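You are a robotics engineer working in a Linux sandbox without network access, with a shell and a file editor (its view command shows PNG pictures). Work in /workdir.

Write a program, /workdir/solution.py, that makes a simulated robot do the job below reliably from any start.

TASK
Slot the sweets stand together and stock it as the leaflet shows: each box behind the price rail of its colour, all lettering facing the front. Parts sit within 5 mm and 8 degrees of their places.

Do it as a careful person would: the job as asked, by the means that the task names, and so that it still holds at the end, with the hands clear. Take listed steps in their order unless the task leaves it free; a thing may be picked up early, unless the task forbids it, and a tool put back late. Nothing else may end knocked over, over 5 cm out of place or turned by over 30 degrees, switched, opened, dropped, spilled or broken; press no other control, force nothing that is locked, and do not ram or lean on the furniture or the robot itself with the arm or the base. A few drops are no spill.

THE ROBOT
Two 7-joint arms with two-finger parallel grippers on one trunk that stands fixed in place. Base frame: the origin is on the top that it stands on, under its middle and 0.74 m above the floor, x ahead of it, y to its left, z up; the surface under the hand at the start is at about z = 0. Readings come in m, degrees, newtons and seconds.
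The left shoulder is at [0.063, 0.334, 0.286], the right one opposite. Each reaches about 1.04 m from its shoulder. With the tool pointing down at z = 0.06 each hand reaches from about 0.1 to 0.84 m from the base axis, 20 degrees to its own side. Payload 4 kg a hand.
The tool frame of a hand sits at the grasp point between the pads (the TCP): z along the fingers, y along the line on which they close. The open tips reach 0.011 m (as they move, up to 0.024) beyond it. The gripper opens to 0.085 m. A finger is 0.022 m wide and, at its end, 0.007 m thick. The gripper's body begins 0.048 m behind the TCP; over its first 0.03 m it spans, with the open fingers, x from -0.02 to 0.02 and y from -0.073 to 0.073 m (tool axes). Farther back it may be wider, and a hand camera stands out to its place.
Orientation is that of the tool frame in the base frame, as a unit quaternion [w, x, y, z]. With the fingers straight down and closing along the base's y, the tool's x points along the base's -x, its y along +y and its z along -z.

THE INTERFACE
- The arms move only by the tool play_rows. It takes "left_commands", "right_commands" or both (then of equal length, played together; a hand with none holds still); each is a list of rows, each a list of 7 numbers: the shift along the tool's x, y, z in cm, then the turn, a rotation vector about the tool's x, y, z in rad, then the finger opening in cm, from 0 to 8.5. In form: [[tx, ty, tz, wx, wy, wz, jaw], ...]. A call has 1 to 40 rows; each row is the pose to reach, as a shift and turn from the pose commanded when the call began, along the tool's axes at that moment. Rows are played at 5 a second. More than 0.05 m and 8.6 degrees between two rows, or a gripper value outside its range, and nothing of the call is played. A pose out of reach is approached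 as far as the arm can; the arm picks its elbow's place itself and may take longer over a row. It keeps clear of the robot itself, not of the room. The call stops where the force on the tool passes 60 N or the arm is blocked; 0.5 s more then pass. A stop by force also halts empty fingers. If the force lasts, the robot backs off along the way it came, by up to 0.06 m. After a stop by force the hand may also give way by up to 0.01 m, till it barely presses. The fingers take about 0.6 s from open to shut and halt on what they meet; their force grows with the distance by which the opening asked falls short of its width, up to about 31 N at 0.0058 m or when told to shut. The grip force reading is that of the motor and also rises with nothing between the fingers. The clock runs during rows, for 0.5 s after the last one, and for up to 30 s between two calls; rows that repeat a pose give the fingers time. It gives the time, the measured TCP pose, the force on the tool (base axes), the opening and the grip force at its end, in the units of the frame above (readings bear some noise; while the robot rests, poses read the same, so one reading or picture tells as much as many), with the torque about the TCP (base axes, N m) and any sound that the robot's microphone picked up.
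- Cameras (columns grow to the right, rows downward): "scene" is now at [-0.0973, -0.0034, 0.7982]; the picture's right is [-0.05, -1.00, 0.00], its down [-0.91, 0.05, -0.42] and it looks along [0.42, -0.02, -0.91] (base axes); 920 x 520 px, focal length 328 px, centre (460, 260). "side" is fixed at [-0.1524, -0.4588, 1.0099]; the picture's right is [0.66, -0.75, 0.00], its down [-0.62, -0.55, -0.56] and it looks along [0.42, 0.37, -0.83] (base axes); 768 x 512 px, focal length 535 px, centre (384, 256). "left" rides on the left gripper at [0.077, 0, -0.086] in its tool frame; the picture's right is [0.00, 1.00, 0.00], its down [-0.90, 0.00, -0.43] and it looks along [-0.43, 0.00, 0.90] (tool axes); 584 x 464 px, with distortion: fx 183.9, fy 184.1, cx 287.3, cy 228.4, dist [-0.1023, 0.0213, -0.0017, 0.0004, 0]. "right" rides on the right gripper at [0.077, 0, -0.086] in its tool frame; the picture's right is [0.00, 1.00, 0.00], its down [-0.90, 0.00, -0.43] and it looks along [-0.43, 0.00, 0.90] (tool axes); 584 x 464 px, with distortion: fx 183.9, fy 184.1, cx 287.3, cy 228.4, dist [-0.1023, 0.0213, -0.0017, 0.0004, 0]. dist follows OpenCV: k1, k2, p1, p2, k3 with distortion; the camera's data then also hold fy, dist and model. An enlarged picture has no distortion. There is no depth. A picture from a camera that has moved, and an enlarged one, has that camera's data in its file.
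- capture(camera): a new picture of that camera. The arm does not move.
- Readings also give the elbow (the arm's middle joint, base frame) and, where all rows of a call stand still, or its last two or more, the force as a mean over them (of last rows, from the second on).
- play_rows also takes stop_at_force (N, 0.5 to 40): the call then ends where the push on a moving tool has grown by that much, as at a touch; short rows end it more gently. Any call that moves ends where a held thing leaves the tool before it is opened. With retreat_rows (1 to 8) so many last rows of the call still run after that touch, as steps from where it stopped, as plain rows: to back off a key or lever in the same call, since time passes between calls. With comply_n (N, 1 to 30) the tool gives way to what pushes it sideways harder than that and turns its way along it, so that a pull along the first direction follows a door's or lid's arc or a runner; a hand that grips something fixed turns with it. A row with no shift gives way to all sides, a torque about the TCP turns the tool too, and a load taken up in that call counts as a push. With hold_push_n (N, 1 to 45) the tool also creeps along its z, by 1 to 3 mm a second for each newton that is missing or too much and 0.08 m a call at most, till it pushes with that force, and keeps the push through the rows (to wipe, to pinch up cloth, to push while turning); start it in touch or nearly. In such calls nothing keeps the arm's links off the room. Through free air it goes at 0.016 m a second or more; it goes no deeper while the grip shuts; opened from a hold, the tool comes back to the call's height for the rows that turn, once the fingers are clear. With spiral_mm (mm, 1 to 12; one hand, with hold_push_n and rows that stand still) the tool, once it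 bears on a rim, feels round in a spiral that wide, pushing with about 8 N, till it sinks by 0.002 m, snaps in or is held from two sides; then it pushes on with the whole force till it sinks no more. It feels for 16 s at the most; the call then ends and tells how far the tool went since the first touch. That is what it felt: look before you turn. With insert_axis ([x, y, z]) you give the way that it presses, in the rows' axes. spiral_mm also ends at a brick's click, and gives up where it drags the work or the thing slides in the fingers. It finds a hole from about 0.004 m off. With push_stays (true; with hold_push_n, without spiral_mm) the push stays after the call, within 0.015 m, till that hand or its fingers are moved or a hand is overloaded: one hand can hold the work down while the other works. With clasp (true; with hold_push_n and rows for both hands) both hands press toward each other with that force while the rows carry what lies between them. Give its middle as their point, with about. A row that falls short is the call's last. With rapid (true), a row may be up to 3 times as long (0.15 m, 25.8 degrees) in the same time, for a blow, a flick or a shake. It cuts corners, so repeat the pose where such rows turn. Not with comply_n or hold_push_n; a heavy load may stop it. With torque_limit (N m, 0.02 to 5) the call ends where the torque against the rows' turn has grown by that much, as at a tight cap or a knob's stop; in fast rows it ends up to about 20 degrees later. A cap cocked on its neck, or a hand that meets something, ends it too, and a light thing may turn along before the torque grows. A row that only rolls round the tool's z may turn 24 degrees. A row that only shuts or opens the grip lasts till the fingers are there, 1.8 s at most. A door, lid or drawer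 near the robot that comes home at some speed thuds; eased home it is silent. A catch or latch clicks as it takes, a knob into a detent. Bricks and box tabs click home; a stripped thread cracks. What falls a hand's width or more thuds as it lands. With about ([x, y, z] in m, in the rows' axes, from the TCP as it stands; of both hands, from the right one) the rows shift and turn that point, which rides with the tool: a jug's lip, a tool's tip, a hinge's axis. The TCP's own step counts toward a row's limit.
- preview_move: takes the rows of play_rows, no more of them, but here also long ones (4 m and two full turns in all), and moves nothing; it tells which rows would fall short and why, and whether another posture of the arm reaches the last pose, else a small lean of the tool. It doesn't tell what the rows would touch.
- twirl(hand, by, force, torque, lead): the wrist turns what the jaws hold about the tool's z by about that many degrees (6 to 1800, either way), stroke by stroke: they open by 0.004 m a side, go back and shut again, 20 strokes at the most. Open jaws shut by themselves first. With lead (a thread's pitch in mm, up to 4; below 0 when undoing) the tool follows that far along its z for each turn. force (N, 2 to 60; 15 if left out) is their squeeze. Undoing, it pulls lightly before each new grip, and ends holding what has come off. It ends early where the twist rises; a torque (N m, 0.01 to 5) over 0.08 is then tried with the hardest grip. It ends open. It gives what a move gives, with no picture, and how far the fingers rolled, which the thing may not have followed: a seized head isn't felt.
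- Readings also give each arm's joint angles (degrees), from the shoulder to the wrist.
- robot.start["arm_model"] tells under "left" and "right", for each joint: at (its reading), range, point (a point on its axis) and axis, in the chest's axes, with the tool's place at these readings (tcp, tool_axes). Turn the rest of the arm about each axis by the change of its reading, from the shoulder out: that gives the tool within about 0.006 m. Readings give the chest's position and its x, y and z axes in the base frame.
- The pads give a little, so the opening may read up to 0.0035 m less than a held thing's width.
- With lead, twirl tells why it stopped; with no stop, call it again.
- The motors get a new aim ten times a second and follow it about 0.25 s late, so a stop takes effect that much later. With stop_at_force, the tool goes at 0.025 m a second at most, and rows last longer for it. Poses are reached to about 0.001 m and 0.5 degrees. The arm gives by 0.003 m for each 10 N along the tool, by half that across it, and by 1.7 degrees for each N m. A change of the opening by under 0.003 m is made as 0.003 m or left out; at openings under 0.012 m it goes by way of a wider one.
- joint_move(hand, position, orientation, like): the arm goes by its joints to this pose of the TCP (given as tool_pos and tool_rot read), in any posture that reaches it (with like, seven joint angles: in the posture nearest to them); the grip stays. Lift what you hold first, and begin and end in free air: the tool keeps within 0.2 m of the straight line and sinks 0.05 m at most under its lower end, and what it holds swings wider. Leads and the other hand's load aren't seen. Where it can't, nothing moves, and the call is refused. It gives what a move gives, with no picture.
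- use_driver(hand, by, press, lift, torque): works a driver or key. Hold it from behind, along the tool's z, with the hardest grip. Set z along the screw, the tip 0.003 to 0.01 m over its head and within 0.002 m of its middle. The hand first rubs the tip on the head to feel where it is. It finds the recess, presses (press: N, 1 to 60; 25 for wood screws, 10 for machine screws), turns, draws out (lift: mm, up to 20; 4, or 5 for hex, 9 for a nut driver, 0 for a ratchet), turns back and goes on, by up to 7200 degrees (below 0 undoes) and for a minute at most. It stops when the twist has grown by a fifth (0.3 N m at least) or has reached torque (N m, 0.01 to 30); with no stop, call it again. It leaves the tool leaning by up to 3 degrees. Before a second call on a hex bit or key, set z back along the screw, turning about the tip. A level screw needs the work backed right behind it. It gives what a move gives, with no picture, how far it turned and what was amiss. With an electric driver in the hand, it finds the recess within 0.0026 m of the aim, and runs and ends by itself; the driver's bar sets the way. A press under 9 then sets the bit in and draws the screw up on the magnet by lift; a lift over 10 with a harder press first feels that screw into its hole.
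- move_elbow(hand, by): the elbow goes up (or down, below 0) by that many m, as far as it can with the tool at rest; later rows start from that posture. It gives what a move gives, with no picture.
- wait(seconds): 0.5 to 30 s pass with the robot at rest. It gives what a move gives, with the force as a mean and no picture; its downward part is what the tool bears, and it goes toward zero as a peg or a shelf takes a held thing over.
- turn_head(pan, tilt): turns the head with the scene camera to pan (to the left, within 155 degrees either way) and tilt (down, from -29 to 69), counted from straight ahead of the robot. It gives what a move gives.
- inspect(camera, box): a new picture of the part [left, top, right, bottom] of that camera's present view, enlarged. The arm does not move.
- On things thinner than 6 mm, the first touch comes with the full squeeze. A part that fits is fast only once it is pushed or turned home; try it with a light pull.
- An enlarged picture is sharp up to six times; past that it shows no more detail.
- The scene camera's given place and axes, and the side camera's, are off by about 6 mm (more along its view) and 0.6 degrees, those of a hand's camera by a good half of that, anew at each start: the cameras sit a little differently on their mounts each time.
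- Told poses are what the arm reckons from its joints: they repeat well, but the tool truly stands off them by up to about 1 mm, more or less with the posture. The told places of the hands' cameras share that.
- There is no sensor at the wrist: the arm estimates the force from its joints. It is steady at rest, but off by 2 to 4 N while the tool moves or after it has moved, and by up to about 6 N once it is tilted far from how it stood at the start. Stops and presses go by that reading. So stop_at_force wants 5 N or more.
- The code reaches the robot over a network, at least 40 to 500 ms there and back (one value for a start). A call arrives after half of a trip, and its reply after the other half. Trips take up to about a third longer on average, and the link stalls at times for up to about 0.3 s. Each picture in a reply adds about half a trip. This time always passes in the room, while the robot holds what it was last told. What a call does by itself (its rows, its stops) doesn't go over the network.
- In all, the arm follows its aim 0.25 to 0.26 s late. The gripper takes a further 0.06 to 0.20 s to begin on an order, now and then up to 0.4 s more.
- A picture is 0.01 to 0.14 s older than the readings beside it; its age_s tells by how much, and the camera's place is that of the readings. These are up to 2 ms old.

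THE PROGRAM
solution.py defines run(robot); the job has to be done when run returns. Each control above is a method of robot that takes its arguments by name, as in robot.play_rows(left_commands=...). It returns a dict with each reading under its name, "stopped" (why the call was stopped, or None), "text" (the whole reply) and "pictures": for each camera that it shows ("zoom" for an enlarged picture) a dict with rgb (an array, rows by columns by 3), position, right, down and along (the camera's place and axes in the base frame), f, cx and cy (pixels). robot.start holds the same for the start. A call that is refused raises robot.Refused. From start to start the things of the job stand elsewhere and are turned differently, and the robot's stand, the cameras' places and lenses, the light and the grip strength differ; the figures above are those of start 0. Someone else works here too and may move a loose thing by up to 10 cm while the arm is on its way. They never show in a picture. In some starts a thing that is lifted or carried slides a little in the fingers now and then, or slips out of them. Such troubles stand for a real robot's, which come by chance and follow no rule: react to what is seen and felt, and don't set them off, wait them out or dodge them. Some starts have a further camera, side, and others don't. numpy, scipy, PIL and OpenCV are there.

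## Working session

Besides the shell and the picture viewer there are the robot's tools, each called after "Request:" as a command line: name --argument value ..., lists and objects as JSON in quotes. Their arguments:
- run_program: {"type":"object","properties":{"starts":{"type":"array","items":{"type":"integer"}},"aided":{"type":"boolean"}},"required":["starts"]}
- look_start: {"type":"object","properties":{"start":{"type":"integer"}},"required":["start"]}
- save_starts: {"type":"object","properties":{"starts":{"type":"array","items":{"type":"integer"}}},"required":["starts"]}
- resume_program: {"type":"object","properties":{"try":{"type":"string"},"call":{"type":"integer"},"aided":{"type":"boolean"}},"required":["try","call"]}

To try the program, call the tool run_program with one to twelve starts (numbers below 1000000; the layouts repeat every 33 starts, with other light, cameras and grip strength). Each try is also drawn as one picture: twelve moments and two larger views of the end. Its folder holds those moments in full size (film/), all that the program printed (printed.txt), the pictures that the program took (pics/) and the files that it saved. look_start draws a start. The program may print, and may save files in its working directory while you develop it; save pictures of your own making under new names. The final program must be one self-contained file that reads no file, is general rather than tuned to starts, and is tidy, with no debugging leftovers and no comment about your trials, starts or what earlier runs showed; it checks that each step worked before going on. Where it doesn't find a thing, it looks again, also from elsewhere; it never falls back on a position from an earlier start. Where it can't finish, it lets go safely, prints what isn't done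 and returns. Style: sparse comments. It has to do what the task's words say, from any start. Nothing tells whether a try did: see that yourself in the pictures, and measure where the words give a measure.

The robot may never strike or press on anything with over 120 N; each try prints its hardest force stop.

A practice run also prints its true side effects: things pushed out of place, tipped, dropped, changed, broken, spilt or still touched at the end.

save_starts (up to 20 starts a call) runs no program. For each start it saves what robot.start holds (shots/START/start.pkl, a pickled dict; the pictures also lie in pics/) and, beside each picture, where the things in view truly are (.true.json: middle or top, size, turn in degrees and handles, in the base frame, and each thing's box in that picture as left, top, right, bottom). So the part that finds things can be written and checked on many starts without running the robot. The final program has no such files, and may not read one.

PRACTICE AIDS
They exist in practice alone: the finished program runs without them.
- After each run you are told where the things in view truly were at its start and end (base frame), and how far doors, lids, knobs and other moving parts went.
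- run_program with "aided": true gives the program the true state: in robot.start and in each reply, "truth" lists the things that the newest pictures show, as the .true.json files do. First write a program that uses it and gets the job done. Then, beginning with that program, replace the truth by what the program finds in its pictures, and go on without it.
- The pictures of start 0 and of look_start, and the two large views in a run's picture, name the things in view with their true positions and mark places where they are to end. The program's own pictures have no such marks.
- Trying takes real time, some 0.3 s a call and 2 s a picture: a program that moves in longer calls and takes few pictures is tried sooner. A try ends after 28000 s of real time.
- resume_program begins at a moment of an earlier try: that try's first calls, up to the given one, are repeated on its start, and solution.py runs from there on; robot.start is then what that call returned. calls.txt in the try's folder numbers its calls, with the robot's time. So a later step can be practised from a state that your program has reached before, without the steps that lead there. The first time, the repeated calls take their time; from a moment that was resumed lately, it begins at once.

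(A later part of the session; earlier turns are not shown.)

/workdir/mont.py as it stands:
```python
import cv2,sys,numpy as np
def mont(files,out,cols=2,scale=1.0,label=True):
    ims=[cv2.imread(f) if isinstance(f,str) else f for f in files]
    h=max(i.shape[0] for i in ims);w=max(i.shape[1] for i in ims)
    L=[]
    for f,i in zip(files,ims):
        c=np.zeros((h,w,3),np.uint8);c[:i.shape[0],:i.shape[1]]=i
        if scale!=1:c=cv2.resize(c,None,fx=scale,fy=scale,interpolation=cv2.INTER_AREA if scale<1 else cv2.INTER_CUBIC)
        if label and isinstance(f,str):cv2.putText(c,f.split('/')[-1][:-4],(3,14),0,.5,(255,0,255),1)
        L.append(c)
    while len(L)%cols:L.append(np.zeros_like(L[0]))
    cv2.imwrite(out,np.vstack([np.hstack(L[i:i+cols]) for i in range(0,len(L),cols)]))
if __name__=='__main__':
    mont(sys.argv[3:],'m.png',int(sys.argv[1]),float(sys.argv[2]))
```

```bash
cd /workdir; cat > base_lib.py <<'E'
import numpy as np, cv2, time, pickle
from scipy.spatial.transform import Rotation as Rot
def quat_R(q): return Rot.from_quat([q[1],q[2],q[3],q[0]]).as_matrix()
def R_quat(R):
    q=Rot.from_matrix(R).as_quat(); return [float(x) for x in (q[3],q[0],q[1],q[2])]
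def Rz(a): return Rot.from_euler('z',a,degrees=True).as_matrix()
def Ry(a): return Rot.from_euler('y',a,degrees=True).as_matrix()
def Rx(a): return Rot.from_euler('x',a,degrees=True).as_matrix()
DOWN=np.diag([-1.,1,-1])
LOG=open('log.txt','w')
def log(*a): print(*a,file=LOG,flush=True)
CAM_P=np.array([.077,0,-.086]); CAM_R=np.array([[0,1,0],[-.903,0,-.43],[-.43,0,.903]]).T
def corners(c,s,yaw=0): return np.array(c)+(np.array([[i,j,k] for i in(-.5,.5) for j in(-.5,.5) for k in(-.5,.5)])*s)@Rz(yaw).T
class Bot:
    def __init__(s,robot):
        s.r=robot; s.st=robot.start; s.n=0
        s.jaw={h:min(8.5,s.st[h+'_grip_width']*100) for h in('left','right')}
    def pose(s,h): return np.array(s.st[h+'_tool_pos']),quat_R(s.st[h+'_tool_rot'])
    def call(s,n,**k):
        t=time.time(); r=getattr(s.r,n)(**k); s.n+=1
        if 'left_tool_pos' in r: s.st=r
        log(s.n,n,{a:b for a,b in k.items() if 'commands' not in a},'wall %.1f'%(time.time()-t),'t',r.get('t'),r.get('stopped'))
        for c,p in r.get('pictures',{}).items():
            pickle.dump(dict(pic={a:b for a,b in p.items() if a!='rgb'},cam=k.get('camera'),st={a:b for a,b in s.st.items() if a not in('pictures','text','arm_model')}),open('%03d.pkl'%s.n,'wb'))
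        return r
    def move(s,h,p,R,jaw=None,v=.045,**k):
        p0,R0=s.pose(h)
        if jaw is not None:s.jaw[h]=jaw
        d=R0.T@(np.array(p)-p0); w=Rot.from_matrix(R0.T@R).as_rotvec()
        n=int(max(1,np.ceil(np.linalg.norm(d)/v),np.ceil(np.degrees(np.linalg.norm(w))/8)))
        rows=[[*map(float,d*100*(i+1)/n),*map(float,w*(i+1)/n),s.jaw[h]] for i in range(n)]
        r=s.call('play_rows',**{h+'_commands':rows},**k)
        p1,R1=s.pose(h)
        log('   err',np.round((p1-p)*1000,1),np.round(np.degrees(Rot.from_matrix(R1@R.T).as_rotvec()),2),'F',r[h+'_ft_force'],'q',r[h+'_joint angles'],r[h+'_grip_width'],r[h+'_gripper_force'])
        return r
    def look(s,h,P):
        p,R=s.pose(h); c=(np.array(P)-p-R@CAM_P)@(R@CAM_R)
        uv=cv2.projectPoints(c,np.zeros(3),np.zeros(3),np.array([[183.9,0,287.3],[0,184.1,228.4],[0,0,1]]),np.array([-.1023,.0213,-.0017,.0004,0]))[0][:,0]
        a=np.clip(uv.min(0)-4,0,[583,463]);b=np.clip(uv.max(0)+4,0,[583,463])
        return s.call('inspect',camera=h,box=[int(a[0]),int(a[1]),int(b[0]),int(b[1])])
    def aim(s,h,target,dist,yaw=0,pitch=0,roll=0):
        R=Rz(yaw)@Ry(pitch)@Rx(roll)@DOWN
        cp=np.array(target)-dist*(R@CAM_R@np.array([0,-.3,.954]))
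        s.move(h,cp-R@CAM_P,R)
E
cat base_lib.py > solution.py; cat >> solution.py <<'E'
def run(robot):
    b=Bot(robot)
    B=np.array([.408,.059,.02]); C=corners(B-[0,0,.01],[.235,.25,.025])
    b.move('right',[.45,-.45,.36],DOWN)
    for yaw,pitch,roll,d in [(0,0,0,.22),(0,0,0,.35),(60,0,0,.25),(-60,0,0,.25),(0,-25,0,.28),(0,10,20,.28),(0,10,-20,.28)]:
        b.aim('left',B,d,yaw,pitch,roll); b.look('left',C)
    b.aim('left',B,.22)
    for dx in(-.09,.09):
        for dy in(-.09,.09): b.look('left',corners(B+[dx,dy,0],[.05,.07,.02]))
    S=np.array([.441,.335,.018]);C=corners(S,[.22,.056,.012],-76)
    b.move('left',[.38,.25,.22],DOWN)
    for yaw,pitch,roll,d in [(14,0,0,.2),(14,-20,0,.22),(-40,0,0,.22),(14,8,20,.22)]:
        b.aim('left',S,d,yaw,pitch,roll); b.look('left',C)
        for k in(-1,1): b.look('left',corners(S+Rz(-76)@[k*.075,0,0],[.075,.056,.012],-76))
    b.move('left',[.3,.3,.3],DOWN)
    K=np.array([.28,-.24,0]); u=Rz(-4)@[1,0,0]
    for yaw,pitch,roll,d in [(-4,0,0,.42),(-4,-25,0,.36),(-4,-40,0,.33),(50,-10,0,.38)]:
        b.aim('right',K+u*.176+[0,0,.1],d,yaw,pitch,roll); b.look('right',corners(K+u*.176+[0,0,.1],[.1,.25,.21],-4))
        b.look('right',corners(K+u*.176+[0,-.09,.18],[.05,.06,.06],-4))
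        b.look('right',corners(K+u*.132+[0,0,.04],[.01,.25,.07],-4))
E
```

```text
(no output)
```

Request:
run_program --starts '[7]'

```text
start 7: the program ran to its end; ended at 46 s after 54 calls; force stops 0; side effects: none; picture: runs/004_start7/film.png
truly, at the start (base frame, m): stepped side middle [0.456, -0.251, 0.106], turned -94.0 degrees; stepped side middle [0.5, -0.253, 0.106], turned -94.0 degrees; white shelf middle [0.218, 0.369, 0.018], turned -70.0 degrees; red price rail middle [0.324, -0.243, 0.023], turned -94.0 degrees; toffee box middle [0.251, 0.08, 0.028], turned -4.0 degrees; toffee box middle [0.178, -0.157, 0.028], turned -46.0 degrees; toffee box middle [0.167, 0.21, 0.028], turned -68.0 degrees; white shelf middle [0.336, 0.445, 0.017], turned 93.0 degrees; green price rail middle [0.368, -0.245, 0.023], turned -94.0 degrees; mint box middle [0.242, -0.067, 0.028], turned -1.0 degrees; mint box middle [0.197, 0.125, 0.028], turned -101.0 degrees; mint box middle [0.192, -0.009, 0.028], turned -78.0 degrees; white shelf middle [0.441, 0.335, 0.018], turned -76.0 degrees; blue price rail middle [0.28, -0.24, 0.023], turned -94.0 degrees; gum box middle [0.264, 0.187, 0.028], turned -71.0 degrees; gum box middle [0.142, 0.08, 0.028], turned -81.0 degrees
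truly, at the end (base frame, m): stepped side middle [0.456, -0.251, 0.106], turned -94.0 degrees; stepped side middle [0.5, -0.253, 0.106], turned -94.0 degrees; white shelf middle [0.218, 0.369, 0.018], turned -70.0 degrees; red price rail middle [0.324, -0.243, 0.023], turned -94.0 degrees; toffee box middle [0.251, 0.08, 0.028], turned -4.0 degrees; toffee box middle [0.178, -0.157, 0.028], turned -46.0 degrees; toffee box middle [0.167, 0.21, 0.028], turned -68.0 degrees; white shelf middle [0.336, 0.445, 0.017], turned 93.0 degrees; green price rail middle [0.368, -0.245, 0.023], turned -94.0 degrees; mint box middle [0.242, -0.067, 0.028], turned -1.0 degrees; mint box middle [0.197, 0.125, 0.028], turned -101.0 degrees; mint box middle [0.192, -0.009, 0.028], turned -78.0 degrees; white shelf middle [0.441, 0.335, 0.018], turned -76.0 degrees; blue price rail middle [0.28, -0.24, 0.023], turned -94.0 degrees; gum box middle [0.264, 0.187, 0.028], turned -71.0 degrees; gum box middle [0.142, 0.08, 0.028], turned -81.0 degrees
```

```bash
cd /workdir; ls runs/004*/ runs/004*/pics | tr '\n' ' '; cat runs/004*/log.txt | cut -c1-200
```

```text
runs/004_start7/: 003.pkl 005.pkl 007.pkl 009.pkl 011.pkl 013.pkl 015.pkl 017.pkl 018.pkl 019.pkl 020.pkl 023.pkl 024.pkl 025.pkl 027.pkl 028.pkl 029.pkl 031.pkl 032.pkl 033.pkl 035.pkl 036.pkl 037.pkl 040.pkl 041.pkl 042.pkl 044.pkl 045.pkl 046.pkl 048.pkl 049.pkl 050.pkl 052.pkl 053.pkl 054.pkl calls.txt film film.png log.txt pics printed.txt solution.py  runs/004_start7/pics: 000_left.json 000_left.png 000_right.json 000_right.png 000_scene.json 000_scene.png 000_side.json 000_side.png 003_zoom.json 003_zoom.png 006_zoom.json 006_zoom.png 008_zoom.json 008_zoom.png 011_zoom.json 011_zoom.png 013_zoom.json 013_zoom.png 015_zoom.json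 015_zoom.png 018_zoom.json 018_zoom.png 020_zoom.json 020_zoom.png 021_zoom.json 021_zoom.png 022_zoom.json 022_zoom.png 023_zoom.json 023_zoom.png 027_zoom.json 027_zoom.png 028_zoom.json 028_zoom.png 029_zoom.json 029_zoom.png 031_zoom.json 031_zoom.png 032_zoom.json 032_zoom.png 033_zoom.json 033_zoom.png 035_zoom.json 035_zoom.png 036_zoom.json 036_zoom.png 037_zoom.json 037_zoom.png 040_zoom.json 040_zoom.png 041_zoom.json 041_zoom.png 042_zoom.json 042_zoom.png 046_zoom.json 046_zoom.png 047_zoom.json 047_zoom.png 048_zoom.json 048_zoom.png 050_zoom.json 050_zoom.png 051_zoom.json 051_zoom.png 052_zoom.json 052_zoom.png 054_zoom.json 054_zoom.png 055_zoom.json 055_zoom.png 056_zoom.json 056_zoom.png 059_zoom.json 059_zoom.png 060_zoom.json 060_zoom.png 061_zoom.json 061_zoom.png 1 play_rows {} wall 5.8 t 2.8 None
   err [-0.3  1.   0. ] [ 0.   -0.11  0.  ] F [0.3, -0.9, -0.6] q [-60.0, 24.5, -66.5, 80.5, 22.4, 89.2, 175.2] 0.085 0.0
2 play_rows {} wall 2.8 t 4.5 None
   err [-0.4 -0.5 -0.8] [ 0.11 -0.11  0.11] F [-0.6, 0.0, 2.8] q [11.2, 37.6, -37.5, 92.6, 25.9, 58.8, 123.2] 0.085 0.1
3 inspect {'camera': 'left', 'box': [153, 45, 422, 261]} wall 0.9 t None None
4 play_rows {} wall 2.1 t 5.9 None
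   err [0.5 0.5 0.9] [-0.11 -0.23  0.11] F [1.6, 0.4, -0.1] q [8.9, 28.1, -42.5, 82.1, 19.2, 77.0, 127.6] 0.085 0.0
5 inspect {'camera': 'left', 'box': [206, 94, 368, 232]} wall 1.1 t None None
6 play_rows {} wall 2.7 t 8.1 None
   err [-0.2  0.2 -0.4] [ 0.17  0.63 -0.25] F [-0.1, 0.6, 3.3] q [14.0, 27.9, -26.2, 98.0, 13.8, 57.8, 75.1] 0.085 0.0
7 inspect {'camera': 'left', 'box': [150, 1, 402, 278]} wall 1.0 t None None
8 play_rows {} wall 5.6 t 11.8 None
   err [-0.3 -0.2  0.3] [-0.02 -0.26 -0.26] F [0.5, 0.5, 2.1] q [7.4, 42.0, -56.4, 89.5, 36.9, 68.6, 169.3] 0.085 0.1
9 inspect {'camera': 'left', 'box': [170, 0, 421, 277]} wall 1.2 t None None
10 play_rows {} wall 4.0 t 14.2 None
   err [-0.5 -0.3  0.7] [-0.3  -0.07  0.29] F [0.6, -0.2, 1.9] q [29.2, 14.5, -34.2, 119.0, 44.7, 45.3, 86.7] 0.085 0.1
11 inspect {'camera': 'left', 'box': [166, 69, 411, 228]} wall 0.9 t None None
12 play_rows {} wall 2.4 t 16.1 None
   err [ 0.2  0.5 -0.6] [0.13 0.44 0.2 ] F [0.1, 0.9, -0.1] q [32.4, 56.7, -32.1, 47.2, 29.8, 103.9, 126.3] 0.085 0.2
13 inspect {'camera': 'left', 'box': [176, 71, 361, 266]} wall 0.9 t None None
14 play_rows {} wall 2.2 t 18.0 None
   err [ 0.5 -0.3 -0.6] [-0.23 -0.46 -0.03] F [1.4, 0.7, 2.5] q [-18.7, 40.9, -51.8, 91.7, 10.1, 60.2, 148.4] 0.085 0.0
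15 inspect {'camera': 'left', 'box': [212, 67, 399, 264]} wall 1.2 t None None
16 play_rows {} wall 1.7 t 19.2 None
   err [-0.   0.6 -0.6] [0.34 0.   0.  ] F [1.4, 1.8, 1.9] q [11.1, 37.8, -37.8, 92.4, 26.1, 59.1, 123.2] 0.085 0.0
17 inspect {'camera': 'left', 'box': [146, 41, 239, 116]} wall 1.0 t None None
18 inspect {'camera': 'left', 'box': [332, 41, 424, 116]} wall 0.9 t None None
19 inspect {'camera': 'left', 'box': [184, 216, 252, 263]} wall 0.7 t None None
20 inspect {'camera': 'left', 'box': [319, 215, 387, 263]} wall 0.7 t None None
21 play_rows {} wall 2.4 t 21.3 None
   err [-0.1  0.2  0.5] [ 0.    0.11 -0.11] F [0.0, 0.4, 1.8] q [-25.6, 14.2, -47.4, 112.7, 12.3, 58.2, 152.6] 0.085 0.0
22 play_rows {} wall 2.9 t 23.4 None
   err [ 1.  -1.3  0.5] [-0.09 -0.24 -0.33] F [1.1, 0.4, 1.8] q [-24.8, 32.8, -32.9, 104.1, 22.7, 49.5, 147.4] 0.085 0.2
23 inspect {'camera': 'left', 'box': [174, 139, 403, 202]} wall 1.4 t None None
24 inspect {'camera': 'left', 'box': [317, 137, 405, 201]} wall 0.7 t None None
25 inspect {'camera': 'left', 'box': [172, 137, 259, 202]} wall 0.8 t None None
26 play_rows {} wall 2.8 t 24.9 None
   err [0.1 0.1 0.1] [0.15 0.16 0.27] F [-1.7, 0.5, 1.1] q [-17.8, 13.8, -26.1, 129.7, 35.6, 23.0, 127.9] 0.085 0.0
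27 inspect {'camera': 'left', 'box': [179, 142, 394, 199]} wall 1.0 t None None
28 inspect {'camera': 'left', 'box': [312, 141, 396, 199]} wall 0.9 t None None
29 inspect {'camera': 'left', 'box': [176, 141, 261, 198]} wall 1.1 t None None
30 play_rows {} wall 3.5 t 27.5 None
   err [-0.5 -0.  -0.1] [-0.24  0.33  0.12] F [-0.1, 1.0, 1.8] q [-37.2, 43.1, -65.6, 104.1, 43.7, 63.2, 175.5] 0.085 0.0
31 inspect {'camera': 'left', 'box': [217, 56, 379, 255]} wall 1.1 t None None
32 inspect {'camera': 'left', 'box': [284, 53, 381, 163]} wall 0.9 t None None
33 inspect {'camera': 'left', 'box': [216, 178, 292, 257]} wall 0.8 t None None
34 play_rows {} wall 3.1 t 30.1 None
   err [-0.2 -0.6 -0.4] [-0.04 -0.46 -0.27] F [-1.7, 0.5, 1.3] q [-10.3, 48.1, -42.2, 84.1, 40.9, 81.7, 126.4] 0.085 0.1
35 inspect {'camera': 'left', 'box': [173, 140, 372, 210]} wall 1.2 t None None
36 inspect {'camera': 'left', 'box': [310, 139, 374, 196]} wall 0.9 t None None
37 inspect {'camera': 'left', 'box': [170, 140, 263, 210]} wall 0.9 t None None
38 play_rows {} wall 7.0 t 35.0 None
   err [0.7 0.3 1.1] [0.   0.34 0.11] F [0.8, 0.9, 2.0] q [-5.2, -7.5, -10.1, 114.4, -1.4, 73.3, 175.5] 0.085 0.0
39 play_rows {} wall 4.2 t 37.4 None
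   err [ 0.2 -1.6 -0.1] [-0.22  0.35  0.1 ] F [-0.4, -0.6, -0.4] q [-25.9, 25.8, -64.6, 64.3, 23.8, 103.2, 145.4] 0.085 0.1
40 inspect {'camera': 'right', 'box': [207, 143, 370, 213]} wall 1.2 t None None
41 inspect {'camera': 'right', 'box': [211, 161, 263, 203]} wall 0.7 t None None
42 inspect {'camera': 'right', 'box': [229, 143, 348, 157]} wall 0.8 t None None
43 play_rows {} wall 2.8 t 39.7 None
   err [ 0.1 -0.3 -0.5] [-0.06 -0.32 -0.  ] F [-0.1, -0.8, -0.4] q [-34.0, -22.1, -37.9, 114.7, -11.3, 58.1, 175.0] 0.085 0.1
44 inspect {'camera': 'right', 'box': [189, 118, 385, 234]} wall 1.0 t None None
45 inspect {'camera': 'right', 'box': [200, 173, 258, 229]} wall 0.8 t None None
46 inspect {'camera': 'right', 'box': [214, 120, 360, 149]} wall 0.8 t None None
47 play_rows {} wall 1.8 t 41.0 None
   err [-0.   1.1  0.5] [ 0.26  0.07 -0.06] F [-0.6, -0.4, -1.6] q [-21.6, -36.4, -33.7, 136.8, -14.1, 35.9, 171.0] 0.085 0.1
48 inspect {'camera': 'right', 'box': [183, 104, 388, 242]} wall 0.9 t None None
49 inspect {'camera': 'right', 'box': [197, 184, 256, 241]} wall 0.7 t None None
50 inspect {'camera': 'right', 'box': [203, 108, 368, 148]} wall 0.9 t None None
51 play_rows {} wall 7.0 t 45.3 None
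   err [-0.3 -0.5 -0.5] [ 0.03  0.01 -0.11] F [-2.1, -0.5, -1.0] q [125.9, -44.5, 63.6, 89.4, 42.3, 98.7, 175.1] 0.085 0.0
52 inspect {'camera': 'right', 'box': [197, 87, 356, 260]} wall 1.5 t None None
53 inspect {'camera': 'right', 'box': [208, 107, 278, 179]} wall 1.0 t None None
54 inspect {'camera': 'right', 'box': [259, 91, 339, 204]} wall 1.0 t None None
```

```bash
cd /workdir; cat runs/004*/calls.txt | head -12; P=runs/004_start7/pics; python3 mont.py 3 1 $P/003_zoom.png $P/008_zoom.png $P/011_zoom.png $P/020_zoom.png $P/022_zoom.png $P/027_zoom.png $P/028_zoom.png $P/032_zoom.png $P/041_zoom.png; cp m.png m1.png;  python3 mont.py 3 1 $P/046_zoom.png $P/047_zoom.png $P/05[0124569]_zoom.png; 
```

```text
1 2.8 s play_rows
2 4.5 s play_rows
3 4.5 s inspect
4 5.9 s play_rows
5 5.9 s inspect
6 8.1 s play_rows
7 8.2 s inspect
8 11.8 s play_rows
9 11.8 s inspect
10 14.2 s play_rows
11 14.2 s inspect
12 16.1 s play_rows
```

View /workdir/m1.png

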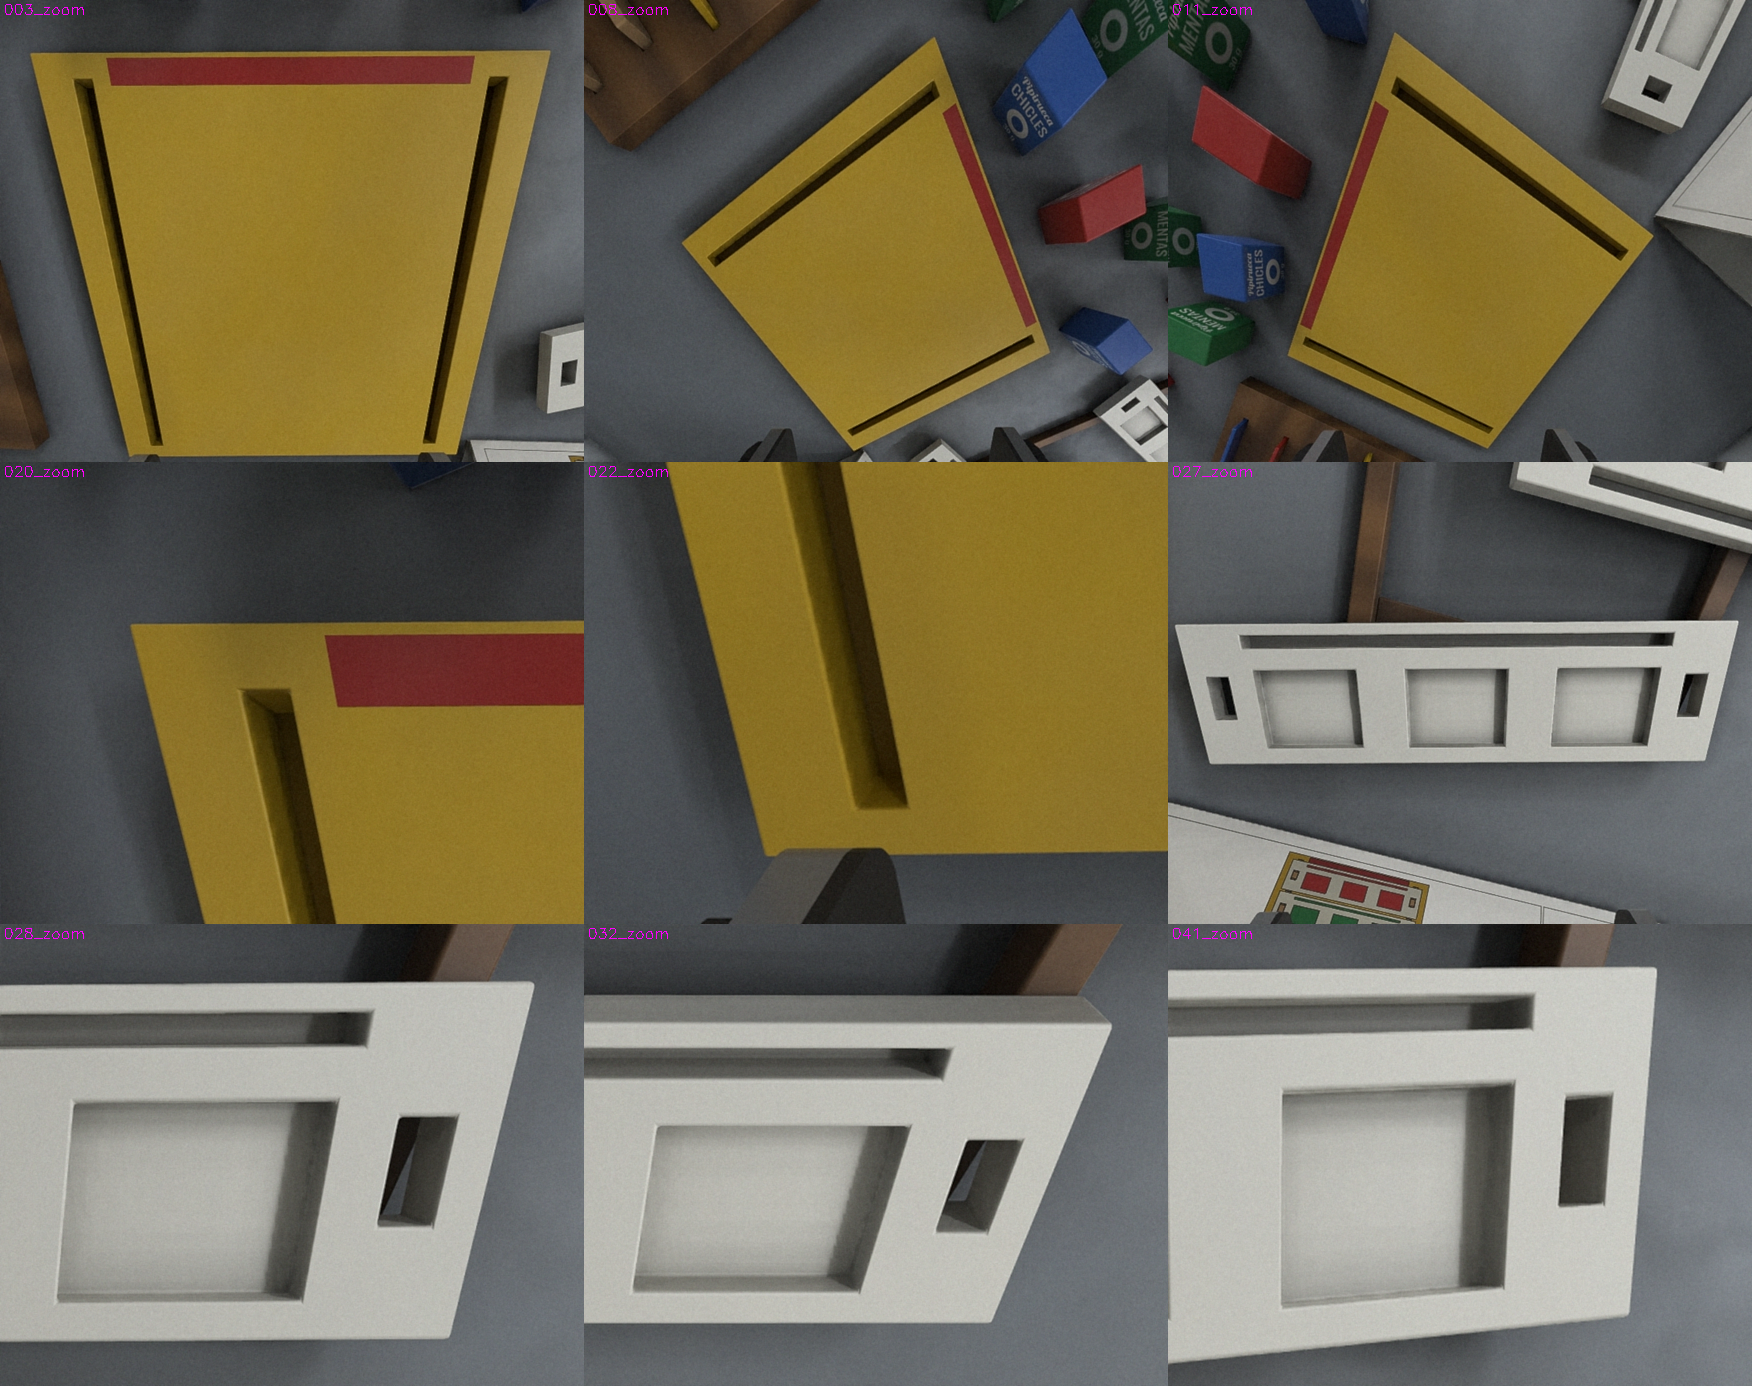

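View /workdir/m.png

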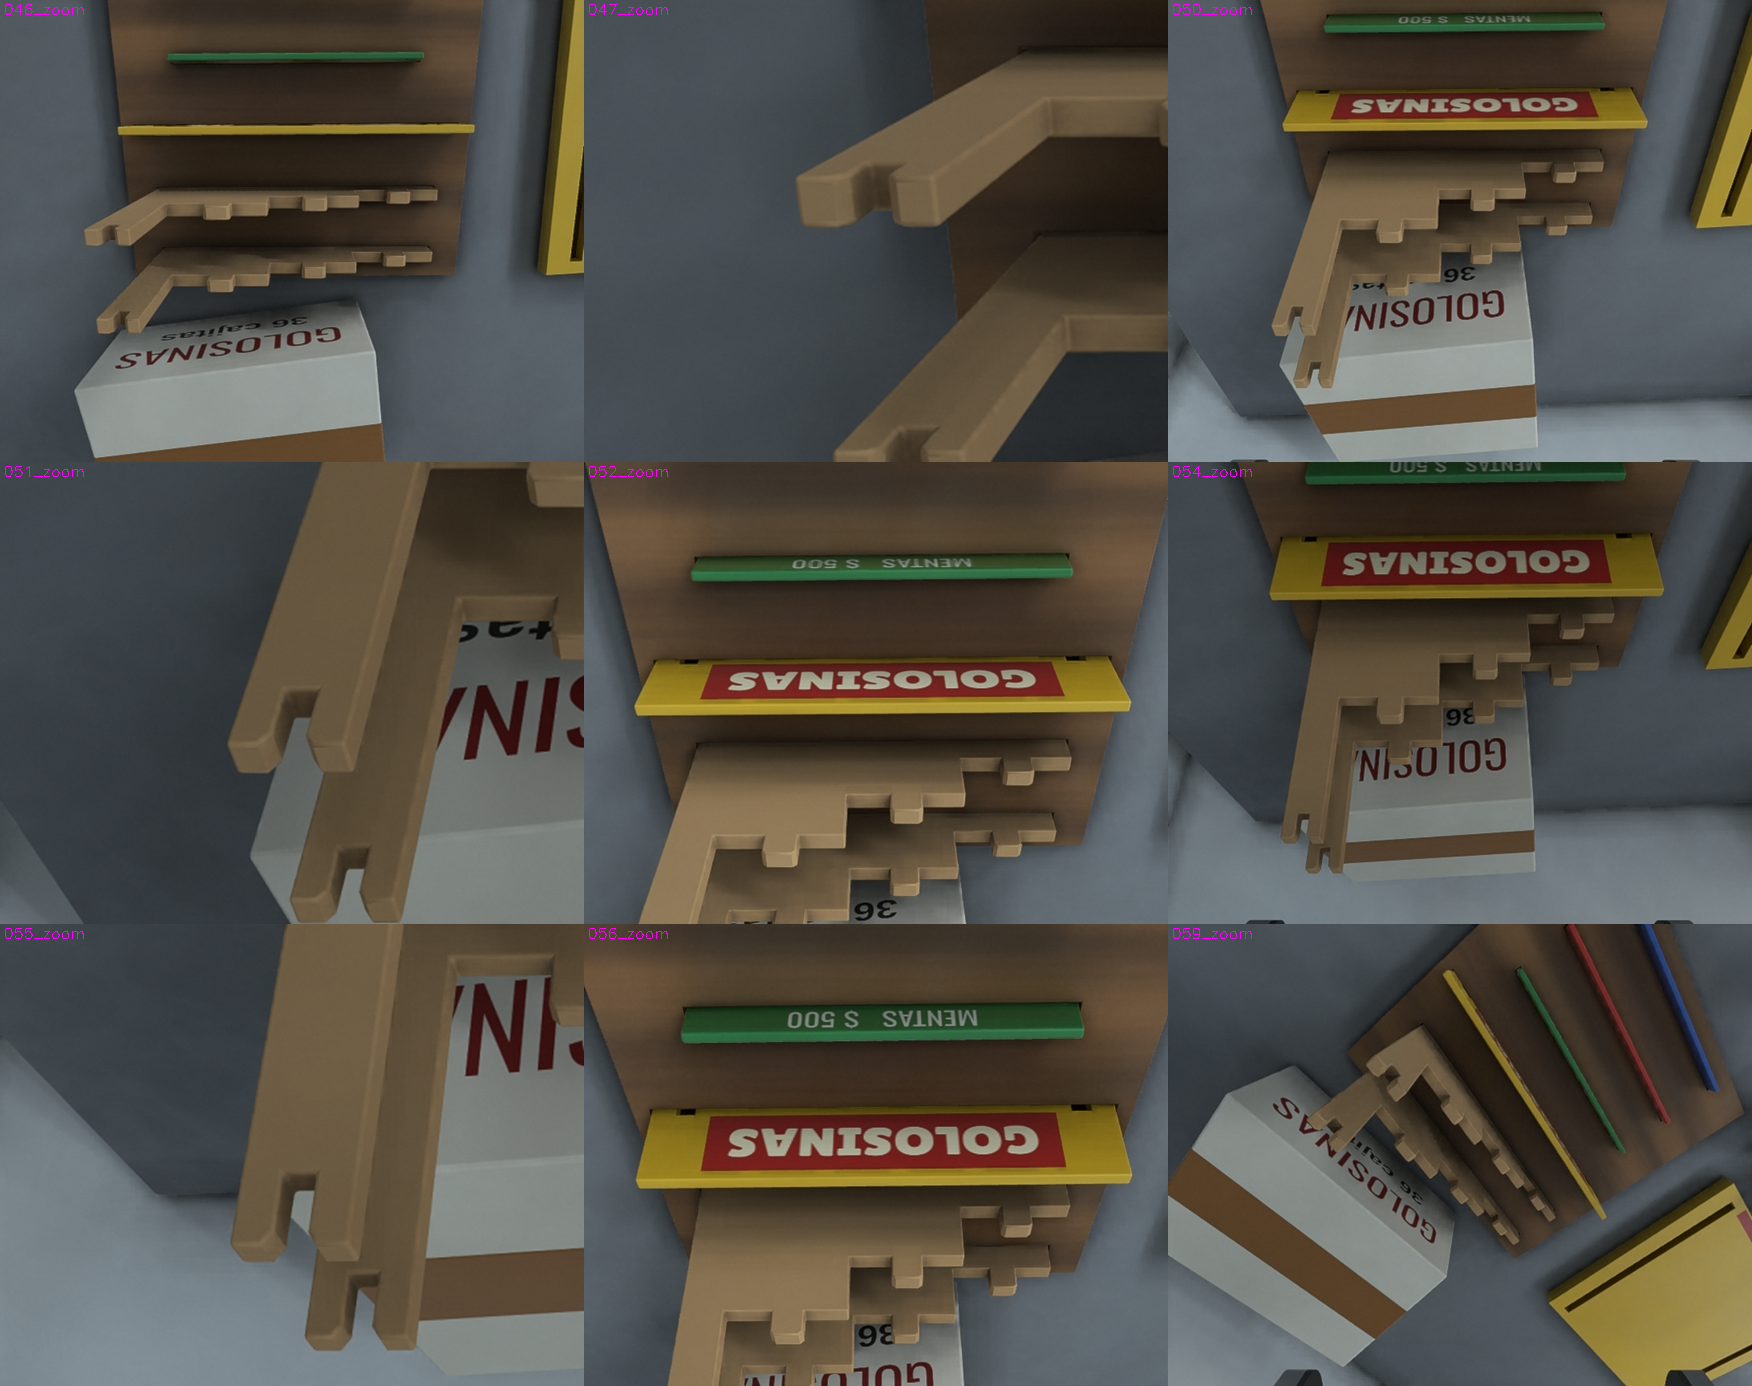

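```bash
cd /workdir; cat > meas.py <<'E'
import numpy as np,cv2,json,glob,pickle
from scipy.spatial.transform import Rotation as Rot
from scipy.optimize import least_squares
from scipy.ndimage import map_coordinates
def Rz(a): return Rot.from_euler('z',a,degrees=True).as_matrix()
class V:
    def __init__(s,f):
        s.name=f; d=json.load(open(f+'.json')); s.img=cv2.imread(f+'.png'); s.p0=np.array(d['position'])
        u,_,v=np.linalg.svd(np.array([d['right'],d['down'],d['along']]).T); s.R0=u@v
        s.f=d['f'];s.c=np.array([d['cx'],d['cy']]); s.set(np.zeros(6))
        s.fl=cv2.GaussianBlur(s.img.astype(np.float32),(0,0),.8)
    def set(s,x): s.R=s.R0@Rot.from_rotvec(x[3:]).as_matrix(); s.p=s.p0+s.R0@x[:3]
    def proj(s,P):
        c=(P-s.p)@s.R; return c[...,:2]/c[...,2:]*s.f+s.c
    def ray(s,uv):
        uv=np.atleast_2d(uv); return np.c_[(uv-s.c)/s.f,np.ones(len(uv))]@s.R.T
    def back(s,uv,p0,n=(0,0,1)):
        d=s.ray(uv); n=np.array(n); p0=np.array([0,0,p0]) if np.isscalar(p0) else np.array(p0)
        return s.p+d*(((p0-s.p)@n)/(d@n))[:,None]
def match(v,A,B,t,L):
    P=A[:,None]+(B-A)[:,None]*t[None,:,None]
    uv=v.proj(P); d=v.proj(B)-v.proj(A); d/=np.linalg.norm(d,axis=1)[:,None]; n=np.c_[-d[:,1],d[:,0]]
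    n=np.broadcast_to(n[:,None],uv.shape).reshape(-1,2); uv=uv.reshape(-1,2)
    o=np.arange(-L-1,L+1.01,.5); S=uv[:,None]+n[:,None]*o[None,:,None]
    pr=np.stack([map_coordinates(v.fl[...,k],[S[...,1],S[...,0]],order=1,mode='nearest') for k in range(3)],-1)
    g=np.linalg.norm(pr[:,2:]-pr[:,:-2],axis=-1); o=o[1:-1]
    k=np.clip(np.argmax(g*np.exp(-.5*(o/L)**2),1),1,len(o)-2); i=np.arange(len(k))
    for _ in range(2): k=np.clip(k+np.argmax(np.c_[g[i,k-1],g[i,k],g[i,k+1]],1)-1,1,len(o)-2)
    a,b,c=g[i,k-1],g[i,k],g[i,k+1]; off=o[k]+.5*np.clip(.5*(a-c)/np.minimum(a-2*b+c,-1e-6),-1,1)
    h,w=v.img.shape[:2]; ok=(b>4)&(uv>3).all(1)&(uv[:,0]<w-4)&(uv[:,1]<h-4)
    return uv+n*off[:,None],n,ok
def fit(views,model,x0,Ls=(14,10,6,4,3,2),prior=None,nt=12,setcam=None):
    x=np.array(x0,float); t=np.linspace(.12,.88,nt)
    for L in Ls:
        setcam(x); A,B=model(x); M=[match(v,A,B,t,L) for v in views]
        def res(x):
            setcam(x); A,B=model(x); P=(A[:,None]+(B-A)[:,None]*t[None,:,None]).reshape(-1,3)
            r=[(((v.proj(P)-q)*n).sum(1))[ok] for v,(q,n,ok) in zip(views,M)]
            return np.concatenate(r+([prior(x)] if prior else []))
        o=least_squares(res,x,loss='cauchy',f_scale=max(.4,L/5),x_scale=1e-3); x=o.x
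    setcam(x); print('median res',np.median(abs(o.fun)),len(o.fun))
    return x
def draw(v,A,B,s=2):
    im=cv2.resize(v.img,None,fx=s,fy=s,interpolation=cv2.INTER_CUBIC)
    for a,b in zip(v.proj(A),v.proj(B)): cv2.line(im,tuple(np.int32(((a+.5)*s-.5)*16)),tuple(np.int32(((b+.5)*s-.5)*16)),(255,0,255),1,cv2.LINE_AA,4)
    return im
def rect(x0,x1,y0,y1,z):
    P=np.array([[x0,y0,z],[x1,y0,z],[x1,y1,z],[x0,y1,z]]); return P,np.roll(P,-1,0)
def cat(*l): return np.vstack([a for a,b in l]),np.vstack([b for a,b in l])
def rectify(v,o,ex,ey,size,res=.0002):
    xs,ys=np.meshgrid(np.arange(0,size[0],res),np.arange(0,size[1],res))
    uv=v.proj(np.array(o)+xs[...,None]*np.array(ex)+ys[...,None]*np.array(ey)).astype(np.float32)
    return cv2.remap(v.img,uv[...,0],uv[...,1],cv2.INTER_CUBIC)
E
cat > m_base.py <<'E'
from meas import *
np.set_printoptions(precision=2,suppress=True,linewidth=150)
P='runs/004_start7/pics/%03d_zoom'
v=V(P%3)
print(v.back(np.array([[31,54],[549,51],[127,456],[458,454],[75,79],[92,79],[151,445],[162,445],[489,77],[508,77],[107,58],[473,57],[113,85]]),.02)*1000)
vs=[V(P%i) for i in (3,6,8,11,13,15,18)]
def setcam(x):
    for i,v in enumerate(vs): v.set(x[:6])
def model(x):
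    cx,cy,yaw,z,a,b,s0,s1,si,so,r0,r1,rw=x[6:19]
    A,B=cat(rect(-a,a,-b,b,z),rect(s0,s1,si,so,z),rect(s0,s1,-so,-si,z),rect(r0,r1,-rw,rw,z))
    R=Rz(np.degrees(yaw)); return A@R.T+[cx,cy,0],B@R.T+[cx,cy,0]
x0=[0]*6+[.41,.058,0,.02,.112,.118,-.102,.104,.094,.104,-.11,-.098,.085]
x=fit(vs,model,x0,Ls=(14,12,10,8,6,4,3,2),setcam=setcam,prior=lambda x:np.r_[x[:3]/.003,x[3:6]/.006])
print(x*1000)
pickle.dump(x,open('xb.pkl','wb'))
from mont import mont
mont([draw(v,*model(x),1) for v in vs[:6]],'m.png',3)
E
python3 m_base.py
```

```text
[[304.13 -62.31  20.  ]
 [302.37 179.37  20.  ]
 [530.77 -62.82  20.  ]
 [528.79 183.46  20.  ]
 [313.12 -44.18  20.  ]
 [313.1  -36.07  20.  ]
 [521.02 -43.31  20.  ]
 [521.01 -35.26  20.  ]
 [311.83 153.64  20.  ]
 [311.8  162.73  20.  ]
 [305.44 -27.19  20.  ]
 [304.59 144.37  20.  ]
 [315.31 -26.52  20.  ]]
median res 0.18104994848519182 1344
[   1.81    1.05    1.36    0.85   -0.4     4.57  417.05   61.66    3.47   22.26  111.93  119.99 -102.67  102.37   93.66  102.53 -111.9  -100.06
   85.12]
```

View /workdir/m.png

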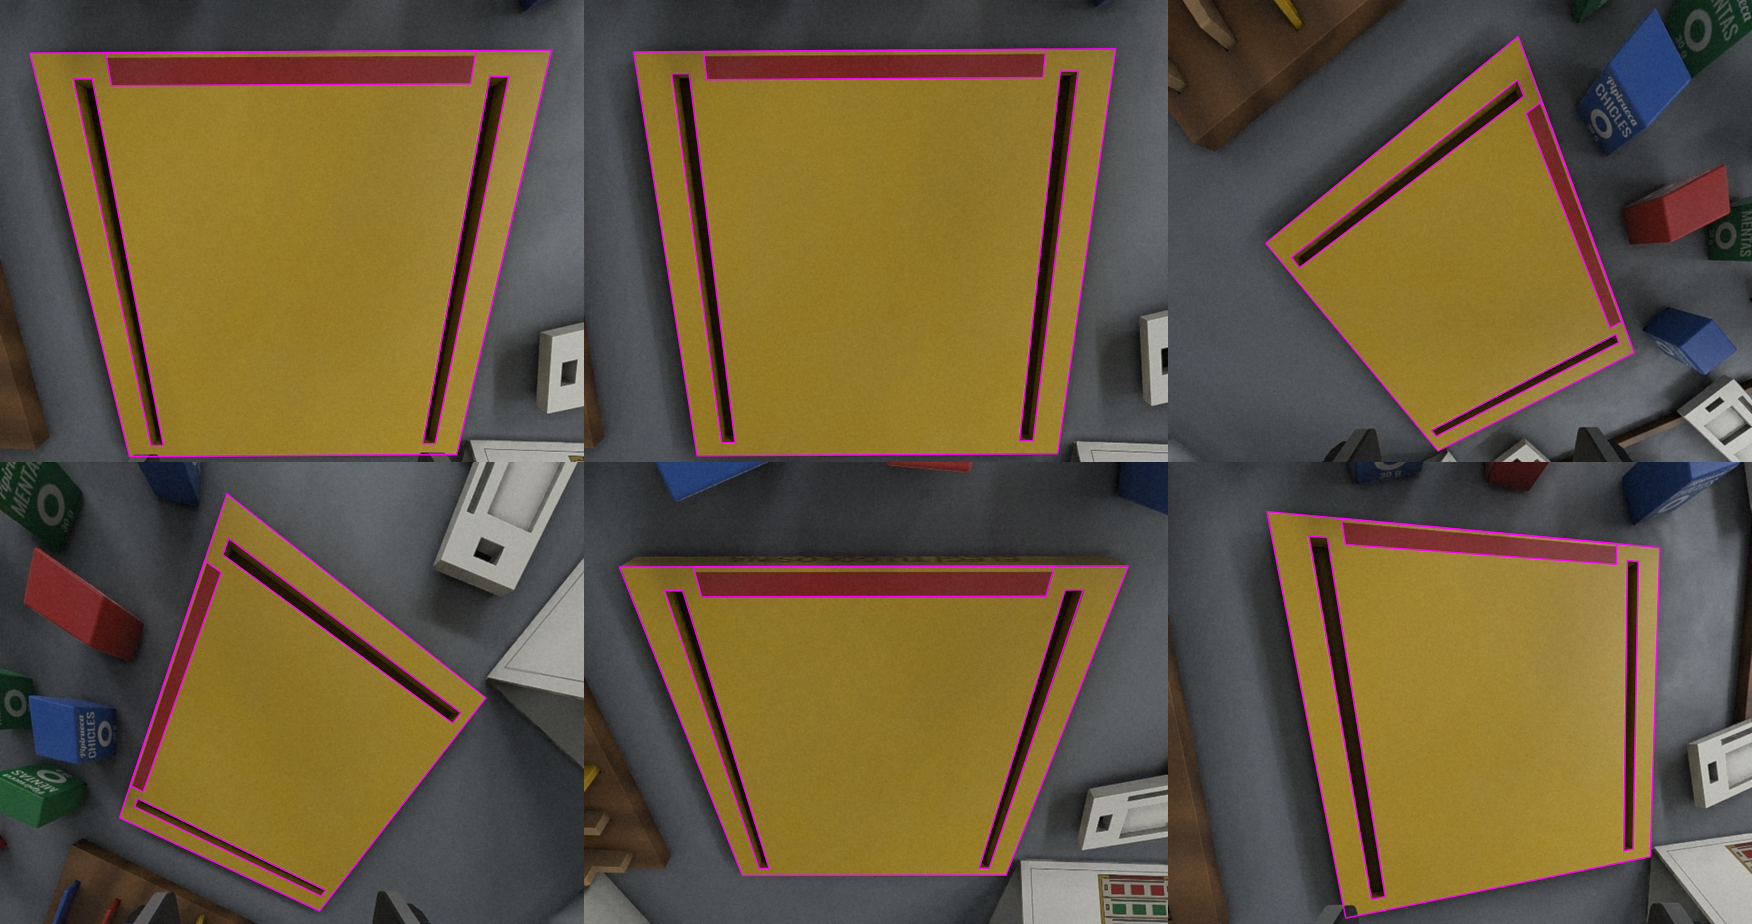

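```bash
cd /workdir; cat > m_shelf.py <<'E'
from meas import *
np.set_printoptions(precision=2,suppress=True,linewidth=150)
P='runs/004_start7/pics/%03d_zoom'
xb=pickle.load(open('xb.pkl','rb'))
vs=[V(P%i) for i in (20,21,22,23)]
def setcam(x):
    for i,v in enumerate(vs): v.set(xb[:6])
def model(x):
    cx,cy,yaw,z,s0,s1,si,so,r0,r1,rw=x; a=.112;b=.12
    A,B=cat(rect(-a,a,-b,b,z),rect(s0,s1,si,so,z),rect(s0,s1,-so,-si,z),rect(r0,r1,-rw,rw,z))
    R=Rz(np.degrees(yaw)); return A@R.T+[cx,cy,0],B@R.T+[cx,cy,0]
x=fit(vs,model,[*xb[6:10],-.1026,.1026,.0934,.1026,-.110,-.1,.085],Ls=(5,4,3),setcam=setcam,nt=60);print(x*1000)
vs=[V(P%i) for i in (27,28,29,31,32,33,35,36,37,39+1,41,42)]
v=vs[0];setcam(0)
q=v.back(np.array([[1175,625],[1738,621],[1210,764],[1704,760],[1240,635],[1243,648],[1253,670],[1357,670],[1268,747],[1206,677],[1229,677],[1215,719]])-[1168,462],.024)
print((q-[.441,.335,0])@Rz(-76)*1000)
def model(x):
    cx,cy,yaw,z,a,b,gl,g0,g1,pw,p0,p1,pp,hi,ho,h0,h1=x
    A,B=cat(rect(-a,a,-b,b,z),rect(-gl,gl,g0,g1,z),*[rect(k*pp-pw,k*pp+pw,p0,p1,z) for k in(-1,0,1)],rect(hi,ho,h0,h1,z),rect(-ho,-hi,h0,h1,z))
    R=Rz(np.degrees(yaw)); return A@R.T+[cx,cy,0],B@R.T+[cx,cy,0]
x=fit(vs,model,[.441,.335,np.radians(-76),.024,.11,.028,.086,-.0245,-.0195,.021,-.011,.021,.06,.0935,.1025,-.008,.008],Ls=(12,8,6,5,4,3),setcam=setcam,nt=20);print(x*1000)
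from mont import mont
mont([draw(vs[i],*model(x),1) for i in (0,1,4,6,7,10)],'m.png',3)
E
python3 m_shelf.py
```

```text
median res 0.23496551754074954 597
[ 417.25   61.46    3.24   22.13 -102.9   102.59   93.86  103.06 -110.28 -100.11   85.68]
[[ 108.61  -27.38   24.  ]
 [-111.63  -27.     24.  ]
 [ 108.9    28.54   24.  ]
 [-111.37   28.49   24.  ]
 [  83.92  -23.62   24.  ]
 [  83.77  -18.89   24.  ]
 [  81.48  -10.62   24.  ]
 [  39.04  -10.28   24.  ]
 [  81.5    21.1    24.  ]
 [ 101.35   -8.09   24.  ]
 [  91.91   -8.01   24.  ]
 [ 101.82    8.85   24.  ]]
median res 0.31081979720079234 4117
[  441.16   336.62 -1328.21    24.43   110.05    27.97    85.83   -24.02   -19.04    21.14   -11.19    21.14    62.03    93.39   102.88    -8.65
     8.69]
```

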